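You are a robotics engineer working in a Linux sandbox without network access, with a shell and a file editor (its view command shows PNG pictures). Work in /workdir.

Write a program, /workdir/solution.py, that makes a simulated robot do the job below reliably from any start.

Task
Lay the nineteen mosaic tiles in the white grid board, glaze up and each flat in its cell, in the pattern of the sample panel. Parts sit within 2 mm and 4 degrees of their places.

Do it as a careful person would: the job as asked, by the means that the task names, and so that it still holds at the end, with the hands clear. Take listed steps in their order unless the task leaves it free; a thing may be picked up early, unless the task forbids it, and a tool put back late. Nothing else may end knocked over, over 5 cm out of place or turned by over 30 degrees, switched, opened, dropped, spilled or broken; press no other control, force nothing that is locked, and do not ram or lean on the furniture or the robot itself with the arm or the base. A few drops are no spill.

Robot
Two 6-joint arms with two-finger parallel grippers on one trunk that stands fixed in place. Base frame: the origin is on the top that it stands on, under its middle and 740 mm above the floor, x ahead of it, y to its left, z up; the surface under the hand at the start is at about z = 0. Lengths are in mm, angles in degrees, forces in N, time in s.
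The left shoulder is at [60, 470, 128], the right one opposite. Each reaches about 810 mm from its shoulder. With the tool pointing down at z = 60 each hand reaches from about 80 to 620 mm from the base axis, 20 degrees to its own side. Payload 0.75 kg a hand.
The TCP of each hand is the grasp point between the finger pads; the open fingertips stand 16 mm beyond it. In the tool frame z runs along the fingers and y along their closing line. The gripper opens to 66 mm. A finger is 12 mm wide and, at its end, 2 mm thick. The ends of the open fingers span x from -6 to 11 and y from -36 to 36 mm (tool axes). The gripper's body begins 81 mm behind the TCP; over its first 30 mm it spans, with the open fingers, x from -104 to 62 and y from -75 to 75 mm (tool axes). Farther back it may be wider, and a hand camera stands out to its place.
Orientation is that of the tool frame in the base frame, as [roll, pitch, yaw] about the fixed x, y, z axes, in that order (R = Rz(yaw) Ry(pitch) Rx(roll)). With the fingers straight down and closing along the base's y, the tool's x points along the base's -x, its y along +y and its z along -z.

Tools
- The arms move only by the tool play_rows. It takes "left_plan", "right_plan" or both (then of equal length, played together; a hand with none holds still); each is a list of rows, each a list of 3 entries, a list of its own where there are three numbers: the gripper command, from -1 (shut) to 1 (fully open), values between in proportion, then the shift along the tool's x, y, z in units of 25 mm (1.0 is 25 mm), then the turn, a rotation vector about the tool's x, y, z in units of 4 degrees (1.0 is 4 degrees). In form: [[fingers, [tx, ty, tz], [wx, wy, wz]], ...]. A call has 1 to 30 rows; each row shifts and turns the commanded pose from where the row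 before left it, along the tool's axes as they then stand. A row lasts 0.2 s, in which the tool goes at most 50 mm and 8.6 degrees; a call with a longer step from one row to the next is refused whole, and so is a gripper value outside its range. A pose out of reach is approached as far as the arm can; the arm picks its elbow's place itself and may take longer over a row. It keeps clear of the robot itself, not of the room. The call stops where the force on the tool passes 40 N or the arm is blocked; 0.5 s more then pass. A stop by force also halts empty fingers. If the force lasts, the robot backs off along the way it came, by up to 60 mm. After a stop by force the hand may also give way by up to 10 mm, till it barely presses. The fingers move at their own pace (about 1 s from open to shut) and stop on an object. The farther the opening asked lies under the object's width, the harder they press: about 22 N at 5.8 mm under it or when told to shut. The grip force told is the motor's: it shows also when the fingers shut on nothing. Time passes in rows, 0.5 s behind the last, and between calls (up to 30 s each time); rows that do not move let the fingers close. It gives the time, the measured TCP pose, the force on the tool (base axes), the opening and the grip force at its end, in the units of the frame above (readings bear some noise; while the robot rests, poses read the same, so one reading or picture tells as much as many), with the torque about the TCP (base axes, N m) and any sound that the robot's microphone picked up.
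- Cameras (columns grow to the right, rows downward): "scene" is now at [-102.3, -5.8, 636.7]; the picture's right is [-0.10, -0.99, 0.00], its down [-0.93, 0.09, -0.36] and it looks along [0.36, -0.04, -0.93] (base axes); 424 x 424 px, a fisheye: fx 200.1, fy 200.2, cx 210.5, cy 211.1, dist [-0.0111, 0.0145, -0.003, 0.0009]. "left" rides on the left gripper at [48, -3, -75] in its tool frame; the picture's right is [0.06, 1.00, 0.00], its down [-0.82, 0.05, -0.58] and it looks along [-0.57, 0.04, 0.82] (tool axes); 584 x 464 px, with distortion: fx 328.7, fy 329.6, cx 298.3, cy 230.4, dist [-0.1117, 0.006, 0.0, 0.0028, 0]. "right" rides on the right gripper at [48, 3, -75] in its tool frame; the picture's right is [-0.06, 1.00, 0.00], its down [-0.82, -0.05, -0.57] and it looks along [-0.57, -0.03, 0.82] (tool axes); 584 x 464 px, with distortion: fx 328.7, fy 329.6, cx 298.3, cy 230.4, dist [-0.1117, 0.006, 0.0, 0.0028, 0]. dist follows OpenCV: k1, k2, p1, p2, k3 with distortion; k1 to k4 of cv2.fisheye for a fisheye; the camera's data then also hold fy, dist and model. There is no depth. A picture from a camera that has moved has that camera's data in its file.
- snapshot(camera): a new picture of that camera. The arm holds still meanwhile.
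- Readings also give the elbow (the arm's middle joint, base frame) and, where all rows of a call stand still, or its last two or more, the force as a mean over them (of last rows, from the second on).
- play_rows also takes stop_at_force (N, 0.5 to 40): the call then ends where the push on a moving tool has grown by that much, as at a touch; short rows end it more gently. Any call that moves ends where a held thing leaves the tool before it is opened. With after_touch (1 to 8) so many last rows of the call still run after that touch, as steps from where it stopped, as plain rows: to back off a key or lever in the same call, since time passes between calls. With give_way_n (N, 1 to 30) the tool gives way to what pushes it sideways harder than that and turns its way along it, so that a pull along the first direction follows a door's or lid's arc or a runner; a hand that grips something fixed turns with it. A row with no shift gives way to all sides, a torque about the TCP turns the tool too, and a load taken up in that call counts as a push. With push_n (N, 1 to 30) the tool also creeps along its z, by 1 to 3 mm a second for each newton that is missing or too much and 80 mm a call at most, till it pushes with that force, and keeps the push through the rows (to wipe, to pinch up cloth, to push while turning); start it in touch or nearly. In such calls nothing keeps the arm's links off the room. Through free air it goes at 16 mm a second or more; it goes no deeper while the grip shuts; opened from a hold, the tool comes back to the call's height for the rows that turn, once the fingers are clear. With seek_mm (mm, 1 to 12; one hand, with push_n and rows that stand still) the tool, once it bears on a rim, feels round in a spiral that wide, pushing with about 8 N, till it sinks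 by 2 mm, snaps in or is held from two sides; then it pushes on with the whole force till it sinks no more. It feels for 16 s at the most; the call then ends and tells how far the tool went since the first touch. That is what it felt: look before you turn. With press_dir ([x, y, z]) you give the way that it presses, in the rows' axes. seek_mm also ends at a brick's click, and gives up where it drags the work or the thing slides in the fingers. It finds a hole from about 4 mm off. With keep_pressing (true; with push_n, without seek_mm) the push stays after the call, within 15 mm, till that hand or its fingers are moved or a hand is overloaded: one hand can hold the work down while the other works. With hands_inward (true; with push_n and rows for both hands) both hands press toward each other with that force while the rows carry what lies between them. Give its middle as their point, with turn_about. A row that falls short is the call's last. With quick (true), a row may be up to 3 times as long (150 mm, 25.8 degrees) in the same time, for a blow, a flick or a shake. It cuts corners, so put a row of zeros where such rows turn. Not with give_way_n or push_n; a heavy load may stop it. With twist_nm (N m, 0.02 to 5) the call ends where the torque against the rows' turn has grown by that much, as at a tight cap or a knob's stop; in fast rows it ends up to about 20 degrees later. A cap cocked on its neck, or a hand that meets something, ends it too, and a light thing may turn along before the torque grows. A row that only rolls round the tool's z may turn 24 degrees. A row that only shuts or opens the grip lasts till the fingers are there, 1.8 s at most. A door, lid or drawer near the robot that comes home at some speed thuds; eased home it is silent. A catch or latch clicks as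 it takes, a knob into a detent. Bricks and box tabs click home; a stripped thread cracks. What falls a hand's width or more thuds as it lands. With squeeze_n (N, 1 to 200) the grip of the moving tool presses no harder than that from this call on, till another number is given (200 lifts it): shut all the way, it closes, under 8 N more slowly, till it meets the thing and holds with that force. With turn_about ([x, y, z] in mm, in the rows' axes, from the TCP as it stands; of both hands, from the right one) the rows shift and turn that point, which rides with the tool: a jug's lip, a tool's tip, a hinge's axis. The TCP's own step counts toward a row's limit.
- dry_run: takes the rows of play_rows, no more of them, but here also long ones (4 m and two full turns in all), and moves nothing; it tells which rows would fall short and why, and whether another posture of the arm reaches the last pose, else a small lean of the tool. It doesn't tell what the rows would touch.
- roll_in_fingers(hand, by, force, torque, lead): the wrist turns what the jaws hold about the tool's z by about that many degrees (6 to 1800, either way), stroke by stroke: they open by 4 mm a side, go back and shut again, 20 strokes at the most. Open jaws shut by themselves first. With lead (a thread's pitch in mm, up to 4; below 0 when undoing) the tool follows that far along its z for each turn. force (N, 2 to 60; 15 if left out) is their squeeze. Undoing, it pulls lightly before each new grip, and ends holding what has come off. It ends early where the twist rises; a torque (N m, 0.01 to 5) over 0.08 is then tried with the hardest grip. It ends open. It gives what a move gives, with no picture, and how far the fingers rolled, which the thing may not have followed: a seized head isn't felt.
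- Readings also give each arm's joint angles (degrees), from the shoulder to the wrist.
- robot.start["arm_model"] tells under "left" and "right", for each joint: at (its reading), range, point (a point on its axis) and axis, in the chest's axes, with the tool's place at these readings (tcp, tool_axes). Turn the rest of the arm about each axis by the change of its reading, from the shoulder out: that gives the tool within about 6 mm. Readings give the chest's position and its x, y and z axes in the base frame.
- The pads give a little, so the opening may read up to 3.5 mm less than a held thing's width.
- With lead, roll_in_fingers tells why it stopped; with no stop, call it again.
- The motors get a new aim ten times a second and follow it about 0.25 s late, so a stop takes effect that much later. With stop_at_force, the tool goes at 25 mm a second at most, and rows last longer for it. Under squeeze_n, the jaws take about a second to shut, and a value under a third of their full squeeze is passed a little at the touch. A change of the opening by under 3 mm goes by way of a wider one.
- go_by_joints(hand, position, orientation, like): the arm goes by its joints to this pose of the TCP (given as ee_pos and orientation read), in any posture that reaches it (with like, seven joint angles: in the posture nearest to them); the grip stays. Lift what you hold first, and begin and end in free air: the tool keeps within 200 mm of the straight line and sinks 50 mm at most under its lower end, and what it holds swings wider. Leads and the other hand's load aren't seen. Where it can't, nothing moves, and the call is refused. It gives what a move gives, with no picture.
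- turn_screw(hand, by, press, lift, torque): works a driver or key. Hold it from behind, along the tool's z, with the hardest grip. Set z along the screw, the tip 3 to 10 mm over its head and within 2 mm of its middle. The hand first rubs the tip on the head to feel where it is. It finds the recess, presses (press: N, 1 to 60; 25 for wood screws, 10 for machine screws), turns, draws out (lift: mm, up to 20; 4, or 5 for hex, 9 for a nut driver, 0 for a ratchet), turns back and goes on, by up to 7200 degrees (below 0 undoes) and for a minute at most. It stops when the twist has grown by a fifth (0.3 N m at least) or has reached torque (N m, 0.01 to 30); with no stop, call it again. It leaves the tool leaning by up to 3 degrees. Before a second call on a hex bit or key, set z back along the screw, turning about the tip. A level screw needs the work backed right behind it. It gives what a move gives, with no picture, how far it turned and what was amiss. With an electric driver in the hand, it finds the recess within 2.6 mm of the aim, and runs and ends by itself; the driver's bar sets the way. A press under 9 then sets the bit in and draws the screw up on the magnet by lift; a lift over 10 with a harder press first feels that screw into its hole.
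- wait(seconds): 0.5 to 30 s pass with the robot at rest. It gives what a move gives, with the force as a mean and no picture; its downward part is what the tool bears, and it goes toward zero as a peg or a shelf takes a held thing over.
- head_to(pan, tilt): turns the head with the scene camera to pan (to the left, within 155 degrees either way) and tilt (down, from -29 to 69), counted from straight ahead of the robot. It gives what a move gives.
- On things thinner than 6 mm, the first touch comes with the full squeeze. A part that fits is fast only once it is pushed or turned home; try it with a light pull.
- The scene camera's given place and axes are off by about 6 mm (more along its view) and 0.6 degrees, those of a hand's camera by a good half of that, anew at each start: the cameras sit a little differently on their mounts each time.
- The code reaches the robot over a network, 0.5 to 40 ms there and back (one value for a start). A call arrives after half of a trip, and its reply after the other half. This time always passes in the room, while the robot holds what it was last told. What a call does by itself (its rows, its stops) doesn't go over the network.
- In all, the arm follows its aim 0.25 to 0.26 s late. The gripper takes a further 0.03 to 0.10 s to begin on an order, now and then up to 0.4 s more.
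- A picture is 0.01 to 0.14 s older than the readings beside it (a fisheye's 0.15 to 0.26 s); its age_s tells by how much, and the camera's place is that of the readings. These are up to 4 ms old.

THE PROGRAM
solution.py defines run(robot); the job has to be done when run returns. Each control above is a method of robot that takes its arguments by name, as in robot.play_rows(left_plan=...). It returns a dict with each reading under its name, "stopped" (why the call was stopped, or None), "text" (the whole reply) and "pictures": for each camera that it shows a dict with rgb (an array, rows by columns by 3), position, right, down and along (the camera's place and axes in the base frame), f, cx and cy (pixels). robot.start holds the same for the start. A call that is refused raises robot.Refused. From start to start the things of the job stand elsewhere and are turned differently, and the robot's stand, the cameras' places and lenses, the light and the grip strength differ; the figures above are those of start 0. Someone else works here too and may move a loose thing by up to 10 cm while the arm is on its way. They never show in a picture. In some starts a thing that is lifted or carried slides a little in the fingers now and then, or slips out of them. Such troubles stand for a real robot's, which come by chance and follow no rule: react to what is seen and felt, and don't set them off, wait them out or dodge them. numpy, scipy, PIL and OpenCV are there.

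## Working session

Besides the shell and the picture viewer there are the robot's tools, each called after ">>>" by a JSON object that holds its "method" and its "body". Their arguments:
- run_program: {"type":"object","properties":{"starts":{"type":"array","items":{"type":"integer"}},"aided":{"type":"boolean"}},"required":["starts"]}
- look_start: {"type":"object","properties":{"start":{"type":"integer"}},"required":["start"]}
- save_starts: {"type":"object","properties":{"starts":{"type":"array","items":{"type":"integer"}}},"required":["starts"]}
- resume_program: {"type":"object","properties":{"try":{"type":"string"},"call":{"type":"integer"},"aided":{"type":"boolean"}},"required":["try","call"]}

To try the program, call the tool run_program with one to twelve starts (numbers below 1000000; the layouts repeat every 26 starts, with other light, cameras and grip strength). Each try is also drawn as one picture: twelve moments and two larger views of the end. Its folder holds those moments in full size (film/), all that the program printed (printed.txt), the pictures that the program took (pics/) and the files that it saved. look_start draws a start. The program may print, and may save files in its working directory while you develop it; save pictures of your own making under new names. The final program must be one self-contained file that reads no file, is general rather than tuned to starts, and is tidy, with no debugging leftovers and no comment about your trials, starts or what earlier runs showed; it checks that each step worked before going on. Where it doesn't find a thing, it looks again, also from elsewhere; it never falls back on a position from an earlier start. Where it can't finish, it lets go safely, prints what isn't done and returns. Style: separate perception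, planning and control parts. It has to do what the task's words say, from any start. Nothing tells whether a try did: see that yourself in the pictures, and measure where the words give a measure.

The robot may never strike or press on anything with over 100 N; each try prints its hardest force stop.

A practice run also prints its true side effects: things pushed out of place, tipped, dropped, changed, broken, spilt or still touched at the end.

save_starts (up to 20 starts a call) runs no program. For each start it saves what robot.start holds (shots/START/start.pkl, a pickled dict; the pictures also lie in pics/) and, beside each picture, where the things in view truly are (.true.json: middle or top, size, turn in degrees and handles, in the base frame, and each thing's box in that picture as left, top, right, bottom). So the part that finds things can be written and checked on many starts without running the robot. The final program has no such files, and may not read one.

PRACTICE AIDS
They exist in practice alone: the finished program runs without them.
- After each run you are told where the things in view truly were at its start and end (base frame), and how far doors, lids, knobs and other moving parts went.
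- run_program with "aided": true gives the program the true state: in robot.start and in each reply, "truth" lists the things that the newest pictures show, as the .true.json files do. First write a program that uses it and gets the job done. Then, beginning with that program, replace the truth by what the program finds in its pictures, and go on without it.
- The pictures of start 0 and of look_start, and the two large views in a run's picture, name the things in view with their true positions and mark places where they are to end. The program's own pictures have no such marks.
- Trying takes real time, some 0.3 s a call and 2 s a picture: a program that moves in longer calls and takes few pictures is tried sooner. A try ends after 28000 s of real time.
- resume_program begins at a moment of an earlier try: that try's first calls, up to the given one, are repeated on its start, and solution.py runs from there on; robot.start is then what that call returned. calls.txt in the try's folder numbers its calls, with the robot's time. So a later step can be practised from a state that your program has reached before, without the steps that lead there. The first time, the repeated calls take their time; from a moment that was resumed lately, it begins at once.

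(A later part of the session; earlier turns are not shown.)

```bash
cd /workdir && sed -n 900,1330p solution.py
```

```text
def parallax(eye, place):
    """How far a point at a place seems to shift over the ground for each mm that it is raised."""
    return (place - eye)[:2] / (eye - place)[2]


def glaze_in(sights, cell):
    """The glaze that the pictures show in a cell; white only if they all do."""
    glazes = [glaze_of(face_colour(view, board @ seat(cell))) for view, board in sights]
    return next((glaze for glaze in glazes if glaze != "white"), "white")


def shows_far_ribs(view, board, cell):
    """Whether the dark ribs on a cell's far side show, which a tile in it would hide."""
    slope = parallax(apply(inverse(board), view.camera[:3, 3]), seat(cell)[:3, 3])
    far = FLATS[np.argsort(FLATS[:, :2] @ slope)[-2:]]
    ribs = [CELLS[cell] + flat * (PITCH / 2 - 1.2) + 1.5 * UP + np.cross(UP, flat) * along
            for flat in far for along in np.linspace(-9, 9, 5)]
    pixels = view.project(ribs, board)
    dark = view.sample(pixels).mean(1) < 0.7 * face_colour(view, board @ seat(cell)).mean()
    return dark[view.sees(pixels)].sum() >= view.sees(pixels).sum() / 2


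def seating(sights, cell, colour, doubt=0.0):
    """The pose of a tile relative to its seat, from pictures with the board's pose in each; None if
    no tile is near it. To count as seated it must fit so better, by the doubt, than resting on a rib."""
    def rated(rest):
        places = [board @ seat(cell) @ rest for _, board in sights]
        fits = [fit_tile(view, place, colour, [1, 1, 0.1, 0.004, 0.004, 0.05], (4, 3), FALL)
                for (view, _), place in zip(sights, places)]
        slips = np.array([difference(inverse(place) @ fit.frame, np.eye(4)) for place, fit in zip(places, fits)])
        merit = np.mean([fit.score * (len(fit.edges) > 28) for fit in fits]) - 0.02 * np.sum(slips[:, :2] ** 2)
        return merit + doubt * (not is_seated(rest)), rest @ motion(slips.mean(0))

    if glaze_in(sights, cell) == "white" and all(shows_far_ribs(view, board, cell) for view, board in sights):
        return None
    merit, offset = max(map(rated, RESTS), key=lambda rating: rating[0])
    return offset if merit > 0.58 else None


def is_seated(offset):
    return offset is not None and offset[2, 3] < 1


def calibrate(sightings, board):
    """Each arm's joint errors, and the board's pose, from sightings of the board. A sighting is
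    (side, kinematics, joints as read, pose of the tool in the board's frame)."""
    joint_spread = np.array([1.5, 0.8, 0.8, 3.0, 1.2, 3.0, 1.0, 1.0, 1.0]) * DEG
    spread = np.r_[joint_spread, joint_spread, 10, 10, 1.2 * DEG]
    noise = np.array([0.6] * 3 + [0.2 * DEG] * 3)

    def unpack(scaled):
        values = scaled * spread
        return dict(zip(SIDES, values[:18].reshape(2, 9))), board @ shift(*values[18:20]) @ turn(2, values[20])

    def residuals(scaled):
        errors, frame = unpack(scaled)
        return np.r_[np.ravel([difference(frame @ tool, kin.forward(q + kin.error(q, errors[side]))) / noise
                               for side, kin, q, tool in sightings]), scaled]

    result = least_squares(residuals, np.zeros(len(spread)), loss="soft_l1", f_scale=2.0, xtol=1e-4, ftol=1e-4)
    return (*unpack(result.x), np.abs(result.fun[:-len(spread)]).max())


# ======================================================================
# Planning
# ======================================================================

GRIP_DEPTH = 7.0                  # of the fingertips under a tile's top
SHALLOW_DEPTH = 4.0               # the same, where they have to stay over the board's ribs
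PITCHES = np.array([0, 10, -10, 20, -20, 30, -30]) * DEG
STEEP_PITCHES = np.array([5, -5, 15, -15, 25, -25, 35, -35, 40, -40, 45, -45]) * DEG
NARROW_OPENING = 2 * TILE_RADIUS + 8
CARRY_HEIGHT = 60.0               # of the fingertips over the table
LOOK_BACK = 75.0
OVERTURN = 106 * DEG              # turned by this much and let go, a tile tips onto its other face
RELAY_COST = 7.0
RELAY_SPOTS = [shift(x, y, TILE_THICKNESS) for x in (-121, 121) for y in (-109, 109)]
TABLE_SPOTS = np.array([(x, y, TILE_LEVEL) for x in range(130, 660, 58) for y in range(-580, 621, 60)], float)

CAMERA = np.array([48.0, 0.0, -75.0])
# Balls (x, y, z, radius) in the tool's frame that enclose the hand's body and its open fingers.
BODY = np.array([(52, 0, -81, 17), (0, -58, -90, 26), (0, 58, -90, 26), (-45, 0, -122, 22), (-88, -12, -118, 30),
                 (-88, 12, -118, 30), (0, 0, -110, 42), (0, 0, -155, 42), (0, 0, -200, 42)])
HAND = np.r_[BODY, [(x, sign * y, z, radius) for sign in (-1, 1)
                    for x, y, z, radius in ((4, 32, 10, 4), (2, 44, -25, 18), (0, 48, -55, 28))]]
FOOT_BERTH = np.array([(-15, 0, -138, 201), (0, -34, -38, 156), (0, 34, -38, 156)])   # what the robot keeps off its feet


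def box_distance(points, box):
    beyond = np.maximum(box[0] - points, points - box[1])
    return np.linalg.norm(np.maximum(beyond, 0), axis=1) + np.minimum(beyond.max(1), 0)


def hexagon_distance(points, frame):
    return (apply(inverse(frame), points) @ FLATS.T).max(1) - TILE_RADIUS


def at_height(tool, height):
    return shift(z=height - apply(tool, FINGERTIP)[2]) @ tool


def lifted(tool):
    return at_height(tool, max(CARRY_HEIGHT, apply(tool, FINGERTIP)[2]))


@dataclass(frozen=True)
class Grip:
    """How the fingers take a tile: across which flat sides, how pitched, off-centre, askew and deep."""
    flat: int
    pitch: float
    slide: float = 0.0            # toward the camera
    twist: float = 0.0
    depth: float = GRIP_DEPTH

    @cached_property
    def tool(self):
        """The tool's pose in the tile's frame."""
        depth = min(self.depth, TILE_THICKNESS - 1 - FINGERTIP_WIDTH / 2 * abs(np.sin(self.pitch)))
        tips = tool_down((self.slide, 0, -depth), self.twist, self.pitch)
        return turn(2, (self.flat * 60 - 90) * DEG) @ tips @ pose(-FINGERTIP)

    @property
    def held(self):
        """The tile's pose in the tool's frame, once the fingers have squared it up."""
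        return inverse(replace(self, twist=0.0).tool)

    @property
    def excess(self):
        """By how much the grip is too steep for the camera to guide a tile into a cell."""
        return self.pitch - np.clip(self.pitch, PITCHES.min(), PITCHES.max())

    @property
    def set_down(self):
        """A pose, in the tool's frame, to bring onto a surface; from a steep grip the tile lands edge first."""
        return replace(self, pitch=self.pitch - self.excess).held @ shift(z=-30 * abs(np.sin(self.excess)))

    def clutter(self, tile, margin):
        """How many points of what lies beside a tile are in the way of the fingers."""
        x, y, z = (apply(inverse(self.tool), tile.clutter) - FINGERTIP).T
        reach = FINGERTIP_WIDTH / 2 + margin
        return np.sum((z < 1) & (x < reach - z * FINGER_BACK[0]) & (x > -reach - z * FINGER_PALM[0])
                      & (abs(y) < NARROW_OPENING / 2 + 1.5 + margin - z * FINGER_BACK[1]))


PLAIN_GRIPS = [Grip(*style) for style in itertools.product(range(6), PITCHES)]
TURNING_GRIPS = [Grip(*style) for style in itertools.product(range(6), np.array([35, 40, 45]) * DEG)]
ODD_GRIPS = [Grip(*style) for style in itertools.product(
    range(6), np.r_[PITCHES, STEEP_PITCHES], (0, -6, 6), (0, -9 * DEG, 9 * DEG))]


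@dataclass
class Move:
    cost: float
    side: str
    tile: Tile
    grip: Grip
    cell: int = None              # None where the tile goes to a relay spot
    spot: np.ndarray = None       # where it goes, in the board's frame; None where it is turned over


class Planner:
    """Chooses grips, poses and paths that the arms reach and that keep them clear of the room."""

    def __init__(self, kinematics, panel, table):
        self.kinematics, self.panel, self.table = kinematics, panel, table
        shoulders = np.array([kin.shoulder for kin in kinematics.values()])
        self.fence = np.array([[-300, shoulders[:, 1].min() - 135], [panel[0, 3] + 95, shoulders[:, 1].max() + 135]])
        self.posts = np.array([(0, 0, z, 56) for z in range(0, 420, 35)]
                              + [(x, y, z, 74) for x, y, _ in shoulders for z in range(0, 180, 35)])
        self.rated = {}

    def shift_room(self, offset):
        self.panel, self.table = shift(*offset) @ self.panel, self.table + offset

    def widen(self, place):
        """Makes room for a hand round a thing, but not beyond the table, where a wall may stand."""
        room = np.clip(place[:2] + [[-112], [112]], self.table[0] + 8, self.table[1] - 8)
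        self.fence = np.array([np.minimum(self.fence[0], room[0]), np.maximum(self.fence[1], room[1])])

    def panel_distance(self, points):
        return box_distance(apply(inverse(self.panel), points), PANEL_BOX)

    def clearance(self, kin, q, tool):
        """The least room, beyond what they need, between the hand or elbow and what stands about."""
        balls, radii = apply(tool, HAND[:, :3]), HAND[:, 3]
        elbow, foot = kin.elbow(q)[:2], np.r_[kin.shoulder[:2], 18]
        return min((balls[:, 2] - radii)[:len(BODY)].min() - 28,
                   (np.linalg.norm(apply(tool, FOOT_BERTH[:, :3]) - foot, axis=1) - FOOT_BERTH[:, 3]).min(),
                   (np.minimum(balls[:, :2] - self.fence[0], self.fence[1] - balls[:, :2]).min(1) - radii).min(),
                   np.min([elbow - self.fence[0], self.fence[1] - elbow]) - 40,
                   (self.panel_distance(balls) - radii).min() - 6,
                   (cdist(balls, self.posts[:, :3]) - radii[:, None] - self.posts[:, 3]).min())

    def strain(self, side, *tools, slack=0.0):
        """How awkward the worst of these poses is; infinite if one is out of reach or collides.
        A slack of 1 uses up part of the margins, for poses that have turned out otherwise than planned."""
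        kin, worst = self.kinematics[side], 0.0
        for tool in tools:
            q = kin.joints(tool)
            leeway = kin.leeway(q)
            clearance = self.clearance(kin, q, tool) if leeway > -3.5 * DEG * slack else -np.inf
            if clearance < -5 * slack:
                return np.inf
            worst = max(worst, (max(32 - clearance, 0) / 14) ** 2 + max(1 - leeway / (14 * DEG), 0) ** 2 * 2)
        return worst

    def route(self, side, start, end, step=32):
        """Poses, one a row, that lead from start to end, drawing the hand in, out or up where needed; or None."""
        kin, best = self.kinematics[side], (-np.inf, None)
        height = min(max(apply(t, FINGERTIP)[2] for t in (start, end)), 150)
        inward = -np.sign(kin.shoulder[1]) * 20 * DEG
        for azimuth, level, radius in [(None, None, None),
                                       *itertools.product((None, inward), (height, 200), (520, 440, 360, 290))]:
            stops = [start, end]
            if radius:
                stops[1:1] = [at_height(kin.from_polar(azimuth or polar[0], radius, 0, polar[3]) @ turn(1, np.pi), level)
                              for polar in map(kin.polar, stops)]
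            poses = [tool for a, b in zip(stops, stops[1:]) for tool in kin.sweep(a, b, step)]
            joints = [kin.joints(tool) for tool in [start] + poses]
            room = [self.clearance(kin, q, tool) for q, tool in zip(joints, [start] + poses)]
            leeway = [kin.leeway(q) for q in joints]
            if min(leeway) < min(leeway[0], leeway[-1], 0) - 2 * DEG:
                continue
            spare = min(room) - min(room[0], room[-1], 20)
            if spare > -3:
                return poses
            if spare > best[0] and min(room) > -6:
                best = spare, poses
        return best[1]

    def viewpoint(self, side, target, distance, swing=0.0, unlike=None):
        """A tool pose from which the hand camera looks down at a target, or None. With unlike,
        the place of another camera, the two see the target from clearly different directions."""
        kin, best = self.kinematics[side], (np.inf, None)
        azimuth = np.arctan2(*(target - kin.shoulder)[1::-1])
        for yaw, pitch in itertools.product((0, 25, -25, 60, -60, 100, -100, 150, -150), (20, 10, 0, -10, -20)):
            tool = tool_down(target, azimuth + swing + yaw * DEG, pitch * DEG)
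            tool = tool @ shift(0.44 * distance - CAMERA[0], 0, -0.9 * distance - CAMERA[2])
            cost = abs(yaw) / 50 + (20 - pitch) / 12
            if unlike is not None:
                base = np.linalg.norm(parallax(apply(tool, CAMERA), target) - parallax(unlike, target))
                cost += 25 * max(0.62 - base, 0) if base > 0.4 else np.inf
            if cost < best[0] and apply(tool, FINGERTIP)[2] > CARRY_HEIGHT - 1:
                cost += self.strain(side, tool)
                best = (cost, tool) if cost < best[0] else best
        return best[1]

    def calibration_poses(self, side, board, count=6):
        """Varied poses from which a hand's camera sees the board; the first has the widest view."""
        kin = self.kinematics[side]
        toward = unit((kin.shoulder - board[:3, 3]) * [1, 1, 0])
        first = self.viewpoint(side, board[:3, 3] + 40 * toward, 300)
        options = []
        for out, across, yaw, pitch, distance in itertools.product(
                (-20, 40, 80), (-60, 60), (-140, -70, 0, 70, 140), (-15, 0, 22), (190, 270)):
            target = board[:3, 3] + out * toward + across * np.cross(UP, toward)
            tool = tool_down(target, np.arctan2(-toward[1], -toward[0]) + yaw * DEG, pitch * DEG)
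            tool = tool @ shift(0.5 * distance - CAMERA[0], 0, -0.866 * distance - CAMERA[2])
            if apply(tool, FINGERTIP)[2] > CARRY_HEIGHT + 15 and self.strain(side, tool) < 0.3:
                options.append(tool)
        chosen = [] if first is None else [first]
        weights = np.array([3, 2, 2, 2, 2, 0.6])
        while options and len(chosen) < count:
            gaps = [min((np.linalg.norm((kin.joints(a) - kin.joints(b)) * weights) for b in chosen), default=0)
                    for a in options]
            chosen.append(options.pop(int(np.argmax(gaps))))
        return chosen[:1] + sorted(chosen[1:], key=lambda tool: kin.joints(tool)[5])

    def pick_cost(self, side, tile, grip, others, slack=0.0):
        tool = tile.frame @ grip.tool
        cost = self.strain(side, tool, tool @ shift(z=-LOOK_BACK), lifted(tool), slack=slack)
        if np.isinf(cost):
            return cost
        tips = apply(tool, [FINGERTIP + [x, y, 0] for x in (-6, 6) for y in (-38, -30, 30, 38)])
        blocked = any(hexagon_distance(tips, other).min() < 2 and other[2, 3] > tips[:, 2].min() - 2
                      for other in tile.neighbours(others))
        failures = sum((abs(failed[:3, 1] @ tool[:3, 1]) > 0.9) + (np.trace(failed[:3, :3].T @ tool[:3, :3]) > 2.98)
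                       for failed in tile.setbacks)
        oddness = abs(grip.slide) / 8 + 8 * abs(grip.twist) + 30 * max(-grip.excess, 0)
        crowding = min(grip.clutter(tile, margin=3.5), 6) / 3 + 5 * np.sqrt(grip.clutter(tile, margin=1.0))
        return (cost + 12 * blocked + crowding + 4 * failures + oddness
                + 2 * abs(tool[2, 1]) + (tilt_of(tool) / (25 * DEG)) ** 2)

    def grips(self, tile, others):
        """The best grip on a tile, with its cost, for each side and pitch. Steep, off-centre
        and askew grips are weighed only where no plain one is good."""
        key = (tile.frame.tobytes(), tile.clutter.tobytes(), len(tile.setbacks), len(tile.neighbours(others)),
               (self.fence // 5).tobytes())
        if key not in self.rated:
            best = self.rated[key] = {}
            sides = [side for side in SIDES if np.linalg.norm(tile.place - self.kinematics[side].shoulder) < 810]
            for choice, slack, enough in ((PLAIN_GRIPS, 0, 6), (ODD_GRIPS, 0, 25), (ODD_GRIPS, 0.9, 0)):
                for side, grip in itertools.product(sides, choice):
                    cost = self.pick_cost(side, tile, grip, others, slack)
                    if cost < best.get((side, grip.pitch), [np.inf])[0]:
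                        best[side, grip.pitch] = cost, grip
                if any(cost < enough for cost, _ in best.values()):
                    break
        return self.rated[key]

    def best_drop(self, side, board, spot, held, others, slack=0.0):
        """Cost and turn of the best way to lay a held tile on a spot of the board: with
        few tiles beside the fingers, and with the camera over the board."""
        options = []
        for k in range(6):
            tool = board @ spot @ turn(2, k * 60 * DEG) @ inverse(held)
            cost = self.strain(side, tool, lifted(tool), slack=slack)
            if cost < np.inf:
                beside = apply(tool, [FINGERTIP + [0, y, 0] for y in (-42, 42)])
                neighbours = sum(np.linalg.norm(beside[:, :2] - other[:2, 3], axis=1).min() < 32 for other in others)
                outside = np.linalg.norm(apply(tool, FINGERTIP + [50, 0, 0])[:2] - board[:2, 3]) > 130
                cost += 0.6 * neighbours + 0.7 * outside + abs(self.kinematics[side].joints(tool)[5]) / 8
            options.append((cost, k * 60 * DEG))
        return min(options)

    def ways(self, tiles, board, spot, others, cell=None):
        """The moves that bring one of the tiles straight to a spot, which may be a cell's seat."""
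        drops = {}
        for tile in tiles:
            for (side, pitch), (cost, grip) in self.grips(tile, others).items():
                if cell is not None and grip.excess:
                    continue
                if (side, pitch) not in drops:
                    drops[side, pitch] = (self.best_drop(side, board, spot, Grip(0, pitch).set_down, others)[0]
                                          + (cell is not None) * (pitch / ((14 if pitch < 0 else 18) * DEG)) ** 2)
                cost += drops[side, pitch] + 2 * len(tile.setbacks) - tile.place[1] / 400
                if cost < np.inf:
                    yield Move(cost, side, tile, grip, cell, spot)

    def free_spots(self, board, others):
        return [spot for spot in RELAY_SPOTS
                if all(np.linalg.norm((board @ spot)[:2, 3] - other[:2, 3]) > 62 for other in others)]

    def set_down(self, side, board, spots, grip, others):
        """The best of these relay spots for a held tile, and the tool's pose there; or None."""
        drops = [(*self.best_drop(side, board, spot, grip.set_down, others, 1), spot) for spot in spots]
        cost, twist, spot = min(drops, key=lambda drop: drop[0], default=(np.inf, 0, None))
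        return (spot, board @ spot @ turn(2, twist) @ inverse(grip.set_down)) if cost < np.inf else None

    def turnings(self, tiles, others):
        """The moves that take one of the tiles with a grip steep enough to turn it over."""
        moves = (Move(self.pick_cost(side, tile, grip, others) - grip.pitch / (5 * DEG) + 7, side, tile, grip)
                 for tile, side, grip in itertools.product(tiles, SIDES, TURNING_GRIPS))
        return [move for move in moves if move.cost < np.inf]

    def tipping_pose(self, side, board, grip, others):
        """A tool pose that holds a tile past the upright, just over a free part of the table; or None."""
        shoulder, best = self.kinematics[side].shoulder, (np.inf, None)
        for spot in TABLE_SPOTS[self.panel_distance(TABLE_SPOTS) > 90]:
            room = min([(abs(apply(inverse(board), spot)[:2]) - BOARD_HALF).max(), 100]
                       + [np.linalg.norm(other[:2, 3] - spot[:2]) - TILE_RADIUS for other in others])
            if room > 50 and 240 < np.linalg.norm((spot - shoulder)[:2]) < 460 and abs(spot[1]) < abs(shoulder[1]):
                for yaw in np.arange(0, 360, 20) * DEG:
                    tool = at_height(tool_down(spot, yaw, grip.pitch - OVERTURN), CARRY_HEIGHT)
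                    cost = self.strain(side, tool, shift(z=30) @ tool) - room / 20
                    best = (cost, tool) if cost < best[0] else best
        return best[1]

    def touch_pose(self, side, place, yaw):
        """A tool pose that has the fingertips at a place, as upright and as near a yaw as may be; or None."""
        tools = [tool_down(place, yaw + k * 30 * DEG, pitch) @ pose(-FINGERTIP)
                 for k in (0, 1, -1, 2, -2, 3, -3, 4, -4) for pitch in PITCHES[:5]]
        costs = [self.strain(side, tool, shift(z=40) @ tool) + tilt_of(tool) for tool in tools]
        return tools[np.argmin(costs)] if min(costs) < np.inf else None

    def with_relays(self, direct, candidates, board, others):
        """The moves that direct(candidates) gives, and where none is good, those that bring one of
        the candidates to a corner of the board from which it is picked up anew."""
        moves = list(direct(candidates))
        if candidates and min((move.cost for move in moves), default=np.inf) > RELAY_COST:
            for spot in self.free_spots(board, others):
                onward = min((move.cost for move in direct([Tile(board @ spot, candidates[0].colour, 0)])), default=np.inf)
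                if onward < np.inf:
                    moves += [replace(move, cost=move.cost + onward + RELAY_COST)
                              for move in self.ways(candidates, board, spot, others)]
        return moves

    def next_move(self, board, wanted, tiles, laid):
        """The next move: tiles that lie astray on the cells go first, then the board is filled from
        left to right, then tiles that lie face down are turned. wanted maps empty cells to colours."""
        others = [tile.frame for tile in tiles] + [board @ seat(cell) for cell in laid]
        order = sorted(wanted, key=lambda cell: -(board @ seat(cell))[1, 3])
        strays = [tile for tile in tiles if any(tile.covers(board, cell) for cell in range(len(CELLS)))]

        def choices():
            for group in [[tile] for tile in sorted(strays, key=lambda tile: -tile.place[2])] + [tiles]:
                for cell in order:
                    covering = [tile for tile in tiles if tile.covers(board, cell)]
                    fitting = [tile for tile in group if tile.colour == wanted[cell] and covering in ([], [tile])]
                    yield self.with_relays(lambda some: self.ways(some, board, seat(cell), others, cell), fitting, board, others)
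                if group is not tiles:
                    yield [move for spot in self.free_spots(board, others) for move in self.ways(group, board, spot, others)]
            face_down = [tile for tile in tiles if tile.colour == CLAY]
            yield self.with_relays(lambda some: self.turnings(some, others), face_down, board, others)

        return next((min(moves, key=lambda move: move.cost) for moves in choices() if moves), None)


# ======================================================================
# Control
# ======================================================================

class Setback(Exception):
    """A step didn't work; the job goes on from a fresh look."""


class Arm:
    """One arm with its gripper and camera. Poses are true ones: the calibrated errors of the
    readings, the arm's sag and the friction of its joints are made up for here."""

    FULL_OPENING = 66.0
    JITTER = np.array([0.14, 0.3, 0.28, 0.13, 0.22, 0.16]) * DEG    # by which a joint misses a small step
    JOINT_SETS = [list(s) for n in range(1, 7) for s in itertools.combinations(range(6), n)]

    def __init__(self, robot, side):
        self.robot, self.side = robot, side
        shoulder = np.add(robot.start["arm_model"][side]["point"][1], robot.start["chest position"])
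        self.kin = Kinematics(np.round(shoulder))
        self.take(robot.start)
        self.given_mount = inverse(self.reading) @ View(robot.start["pictures"][side]).camera
        self.mount = self.given_mount
        self.errors = np.zeros(9)
        self.cast = np.ones(3)
        self.aim = self.reading
        self.opening = self.FULL_OPENING
        self.trim = np.zeros((2, 6))
        self.heading = np.zeros(6)

    def take(self, reply):
```

```bash
cd /workdir && sed -n 1330,1560p solution.py; echo ......; grep -n "def take_aim" -A 68 solution.py | cut -d- -f2- 
```

```text
    def take(self, reply):
        rotation = Rotation.from_euler("xyz", reply[self.side + "_orientation"], degrees=True)
        self.reading = pose(reply[self.side + "_ee_pos"], rotation.as_matrix())
        self.width = reply[self.side + "_gripper_width"]

    @property
    def q(self):
        """The joint angles as read."""
        return self.kin.joints(self.reading)

    @property
    def tool(self):
        return self.kin.forward(self.q + self.kin.error(self.q, self.errors))

    def joints_for(self, tool):
        q = self.kin.joints(tool)
        return q - self.kin.error(q - self.errors[:6], self.errors)

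    def look(self):
        view = View(self.robot.snapshot(camera=self.side)["pictures"][self.side], self.cast)
        view.camera = self.tool @ self.mount
        hide_fingers(view, self.tool, self.width)
        return view

    def lead(self, q):
        """How far each joint's aim must lie from q to get there, going the way it is heading."""
        upper, forearm, hand = self.kin.levers(q)
        load = upper + 0.65 * forearm + 0.25 * hand
        sag = np.array([0, 3.45 * load + 0.06, 2.3 * forearm - 0.27, 0, 1.3 * hand + 0.05, 0])
        friction = np.array([0.21, 1.82 * abs(load) + 0.465, 0.45, 0.14, 0.24, 0.14])
        trim = self.trim.mean(0) + self.heading * (self.trim[1] - self.trim[0]) / 2
        return (self.heading * friction - sag) * DEG + trim

    def anchor(self, aim):
        """Goes by the joints to a pose in free air, after which the commanded pose is known for sure."""
        angles = Rotation.from_matrix(aim[:3, :3]).as_euler("xyz", degrees=True)
        try:
            self.take(self.robot.go_by_joints(hand=self.side, position=aim[:3, 3].tolist(), orientation=angles.tolist()))
            self.aim = aim
        except self.robot.Refused:
            self.aim = self.kin.forward(self.q + self.lead(self.q))

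    def send(self, rows):
        """Plays rows; returns what has kept them from being played to their end, or None."""
        try:
            reply = self.robot.play_rows(**{self.side + "_plan": rows})
        except self.robot.Refused as refusal:
            return f"refused ({refusal})"
        self.take(reply)
        return reply["stopped"] or ("out of reach" if "out of reach" in reply["text"] else None)

    def play(self, aims):
        rows, fingers = [], 2 * self.opening / self.FULL_OPENING - 1
        for aim in aims:
            origin, step = self.aim, inverse(self.aim) @ aim
            vector = np.r_[step[:3, 3], rotation_vector(step)]
            parts = int(max(np.linalg.norm(vector[:3]) / 48, np.linalg.norm(vector[3:]) / (8.4 * DEG))) + 1
            for k in range(1, parts + 1):
                step = inverse(self.aim) @ origin @ motion(vector * k / parts)
                rows.append([fingers, (step[:3, 3] / 25).tolist(), (rotation_vector(step) / (4 * DEG)).tolist()])
                self.aim = origin @ motion(vector * k / parts)
        for k in range(0, len(rows), 30):
            trouble = self.send(rows[k:k + 30])
            if trouble:
                self.resync()
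                raise Setback(f"the {self.side} arm was stopped: {trouble}")
        if np.abs(self.kin.joints(self.aim) - self.q - self.lead(self.q)).max() > 4 * DEG:
            self.resync()
            raise Setback(f"the {self.side} arm fell short of its aim")

    def resync(self):
        """After a stop the commanded pose is unknown: rises a little if low, and sets it anew."""
        fingers = 2 * self.opening / self.FULL_OPENING - 1
        rise = np.clip(CARRY_HEIGHT - apply(self.tool, FINGERTIP)[2], 0, 45)
        row = [fingers, (self.reading[2, :3] * rise / 3 / 25).tolist(), [0, 0, 0]]
        self.send([row] * 3)
        self.heading, self.trim = np.zeros(6), np.zeros((2, 6))
        self.anchor(self.kin.forward(self.q + self.lead(self.q)))

    def follow(self, poses):
        """Goes through the poses, one a row."""
        start = q = self.q
        aims = []
        for tool in poses:
            following = self.joints_for(tool)
            self.heading = np.where(abs(following - q) > 0.04 * DEG, np.sign(following - q), self.heading)
            q = following
            aims.append(self.kin.forward(q + self.lead(q)))
        self.play(aims + aims[-1:])

    def glide(self, target, step=8.0):
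        """Goes to a nearby pose in a straight line."""
        start = self.tool
        way = difference(target, start)
        count = int(max(np.linalg.norm(way[:3]) / step, np.linalg.norm(way[3:]) / (3 * DEG))) + 1
        self.follow([pose(start[:3, 3] + t * way[:3], motion(t * way)[:3, :3] @ start[:3, :3])
                     for t in np.arange(1, count + 1) / count])

    def settle(self, target, point, tolerance, tries=8):
        """Corrects the pose of a point of the tool with the joints that disturb it least.
        The tolerance is for level offset, height, tilt and yaw."""
        tolerance = np.array(tolerance)[[0, 0, 1, 2, 2, 3]]

        def size(error):
            return max(np.hypot(*error[:2]), abs(error[2]), np.hypot(*error[3:5]), abs(error[5]))

        for attempt in range(tries + 1):
            error = difference(target @ point, self.tool @ point) / tolerance
            if size(error) <= 1 or attempt == tries:
                return
            q = self.q
            effect = self.kin.jacobian(self.kin.joints(self.tool), point) / tolerance[:, None]
            best, step = np.inf, None
            for joints in self.JOINT_SETS:
                columns = effect[:, joints]
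                change = np.linalg.lstsq(columns, error, rcond=None)[0]
                left = error - columns @ change
                cost = 2 * left @ left + 20 * (size(left) > 0.9) + np.sum((columns * self.JITTER[joints]) ** 2)
                if cost < best:
                    best, step = cost, np.zeros(6)
                    step[joints] = change
            step *= min(1, 4 * DEG / (abs(step).max() + 1e-9))
            self.heading = np.sign(step)
            self.play([self.kin.forward(q + step + self.lead(q + step))])
            self.learn(q)

    def learn(self, start):
        """Adjusts the leads of the joints that were just driven to what they showed."""
        miss = self.kin.joints(self.aim) - self.q - self.lead(self.q)
        moved = (self.q - start) * self.heading > 0.05 * DEG
        for j in np.flatnonzero(self.heading):
            if moved[j] or miss[j] * self.heading[j] > 0:
                way = int(self.heading[j] > 0)
                self.trim[way, j] += 0.4 * miss[j]
                self.trim[1 - way, j] += 0.2 * miss[j]
        self.trim = np.clip(self.trim, -0.8 * DEG, 0.8 * DEG)

    def open_to(self, opening):
        self.opening = opening
        self.play([self.aim])

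    @property
    def holds_tile(self):
        return self.opening == 0 and 2 * TILE_RADIUS - 6 < self.width < 2 * TILE_RADIUS + 2.5


# ======================================================================
# The job
# ======================================================================

RELEASE_GAP = 7.0                 # a tile is let go just over the ribs, which guide it in
RELEASE_OPENING = 2 * TILE_RADIUS + 4.5
FOOT_RADIUS = 105.0
DISTRUST = 4                      # failed grips after which a tile may be no tile
PATIENCE = 45                     # steps without progress after which the job is given up
HEAD_POSES = ((0, 55), (12, 46), (-12, 64))
WORK_AREA = np.array([[70, -705, -100], [745, 705, 100]])


@dataclass
class Load:
    tile: Tile                    # as it lay
    grip: Grip
    tool: np.ndarray              # the tool's pose when it was picked up
    held: np.ndarray              # the tile's pose in the tool's frame


class Job:
    def __init__(self, robot):
        self.robot = robot
        self.arms = {side: Arm(robot, side) for side in SIDES}
        self.active = None
        self.planner = self.board = self.pattern = None
        self.scene_fix = None     # leads from where the scene camera shows the board to where it is
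        self.tiles = []           # loose tiles
        self.phantoms = []        # tiles that showed from afar but not from close by
        self.laid = {}            # cell -> colour
        self.unchecked = set()    # cells yet to be seen with their tile lying flat, or, if open, empty
        self.unfound = Counter()  # colours that the last search didn't find
        self.load = None
        self.troubles = 0         # steps since the last progress
        self.last_setback = Setback("no progress is made")

    # ---------------------------------------------------------------- moving about

    def rest_pose(self, arm):
        x, y, _ = arm.kin.shoulder
        return tool_down((x + 190, y + np.sign(y) * 20, 270), 0)

    def rise(self, arm):
        if apply(arm.tool, FINGERTIP)[2] < CARRY_HEIGHT - 6:
            arm.glide(lifted(arm.tool))

    def travel(self, arm, target):
        self.rise(arm)
        poses = self.planner.route(arm.side, arm.tool, target)
        if poses is None:
            raise Setback(f"no clear way for the {arm.side} arm")
        arm.follow(poses)

    def use(self, side):
        """The arm of that side, with the other one out of its way; None puts both at rest."""
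        if self.active not in (None, side):
            arm = self.arms[self.active]
            self.travel(arm, self.rest_pose(arm))
            arm.anchor(arm.aim)
        self.active = side
        return self.arms.get(side)

    def look_at(self, target, distance, swing=0.0, unlike=None):
        """Points a hand camera at a target, facing by swing away from the arm's line, or with None
        as it faces now; returns its picture, or None."""
        def remoteness(side):
            return np.linalg.norm(target - self.arms[side].kin.shoulder) - 130 * (side == self.active)

        for side in sorted(SIDES, key=remoteness):
            arm = self.arms[side]
            facing = arm.kin.polar(arm.tool)[3] if swing is None else swing
            tool = self.planner.viewpoint(side, target, distance, facing, unlike)
            if tool is not None:
                self.travel(self.use(side), tool)
                return arm.look()
        return None

    def look_around(self, target, distance, unlike=None):
        """Pictures of a target from one side after the other."""
        views = (self.look_at(target, distance, swing, unlike) for swing in (None, 0, 70 * DEG, -70 * DEG))
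        return (view for view in views if view is not None)

    # ---------------------------------------------------------------- getting to know the place

......
1751:    def take_aim(self, arm, move):
        """Looks at the tile from above its grip; False if it lies otherwise than the plan assumed."""
        tile, before = move.tile, replace(move.tile)
        if arm.opening < arm.FULL_OPENING:
            arm.open_to(arm.FULL_OPENING)
        self.travel(arm, tile.frame @ move.grip.tool @ shift(z=-LOOK_BACK))
        view = arm.look()
        if tile not in self.notice(view, before.place):
            frame = refit_tile(view, before.frame, tile.colour, 5)
            if frame is None or self.over_cells(frame[:3, 3], 30) and not tile.in_cell:
                self.forget(tile)
                raise Setback("a tile is no longer where it was")
            tile.update(describe(view, frame))
        sunk = self.over_cells(tile.place, 8) and tilt_of(tile.frame) < LEANING
        move.grip = replace(move.grip, flat=int(np.argmax(FLATS @ tile.frame[:3, :3].T @ arm.tool[:3, 1])),
                            depth=SHALLOW_DEPTH if sunk else GRIP_DEPTH)
        cost = self.planner.pick_cost(arm.side, tile, move.grip, self.obstacles, 1.2)
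        best = self.planner.grips(tile, self.obstacles).get((arm.side, move.grip.pitch), [np.inf])[0]
        return (tile.colour == before.colour and np.linalg.norm(tile.place - before.place) < 25
                and cost < min(best + 8, np.inf) and (cost < best + 1.5 < 8 or before.distance < 220))

    def approach(self, arm, tile, grip):
        """Brings the open fingers just over a tile and fits its pose from there, unless the view is too flat."""
        for _ in range(3):
            arm.glide(tile.frame @ shift(z=GRIP_DEPTH + 13) @ grip.tool, 14)
            if grip.excess < 0:
                return
            frame = refit_tile(arm.look(), tile.frame, tile.colour, 2.5)
            if frame is None:
                raise Setback("a tile can't be made out from close by")
            tile.frame = frame
            offset = apply(arm.tool, FINGERTIP) - apply(frame @ shift(z=GRIP_DEPTH + 13) @ grip.tool, FINGERTIP)
            if np.linalg.norm(np.cross(offset, frame[:3, 2])) < 5:
                return

    def pick(self, arm, move):
        """Grips a tile, and draws one that lies against the arm's foot away from it."""
        tile, hold, tips = move.tile, move.grip.tool, pose(FINGERTIP)
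        self.approach(arm, tile, move.grip)
        if tile.setbacks or len(tile.clutter):
            arm.open_to(NARROW_OPENING)
            arm.settle(tile.frame @ shift(z=GRIP_DEPTH + 7) @ hold, tips, (1.0, 1.5, 2 * DEG, 2 * DEG), 4)
        target = tile.frame @ hold
        arm.glide(tile.frame @ shift(z=3.5) @ hold, 6)
        if apply(inverse(tile.frame) @ arm.tool, FINGERTIP)[2] < 1.5:
            arm.settle(target, tips, (1.8, 1.2, 2.2 * DEG, 2.5 * DEG), 7)
        miss = difference(arm.tool @ tips, target @ tips)
        if abs(miss[:3] @ tile.frame[:3, 2]) > 0.43 * move.grip.depth or np.linalg.norm(miss[:3]) > 4.5:
            raise Setback("the fingers don't get down beside a tile")
        arm.open_to(0)
        if not arm.holds_tile:
            arm.open_to(arm.FULL_OPENING)
            raise Setback("the fingers didn't close on a tile")
        self.tiles.remove(tile)
        self.load = Load(tile, move.grip, arm.tool, move.grip.held)
        from_foot = (tile.place - arm.kin.shoulder) * [1, 1, 0]
        if np.linalg.norm(from_foot) < FOOT_RADIUS + 40:
            arm.glide(pose(4 * unit(from_foot) + 2 * UP) @ arm.tool)

    def see_load(self, arm, fresh=False):
        """Finds the carried tile's pose in the fingers; returns the picture with that tile masked.
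        A fresh look also names its glaze anew, of which only orange is beyond doubt from afar."""
        view, tile = arm.look(), self.load.tile
        held = fit_held(view, arm.tool, self.load.held, tile.colour, fresh) if arm.holds_tile else None
        if held is None:
            raise Setback("the tile in the fingers can't be made out")
        self.load.held = held
        if fresh and tile.colour != "orange":
            tile.colour = glaze_of(face_colour(view, arm.tool @ held))
```

```bash
cd /workdir && cp solution.py final_v2.py && md5sum solution.py
```

```text
9208591733ae37b54f77064f1bb548f0  solution.py
```

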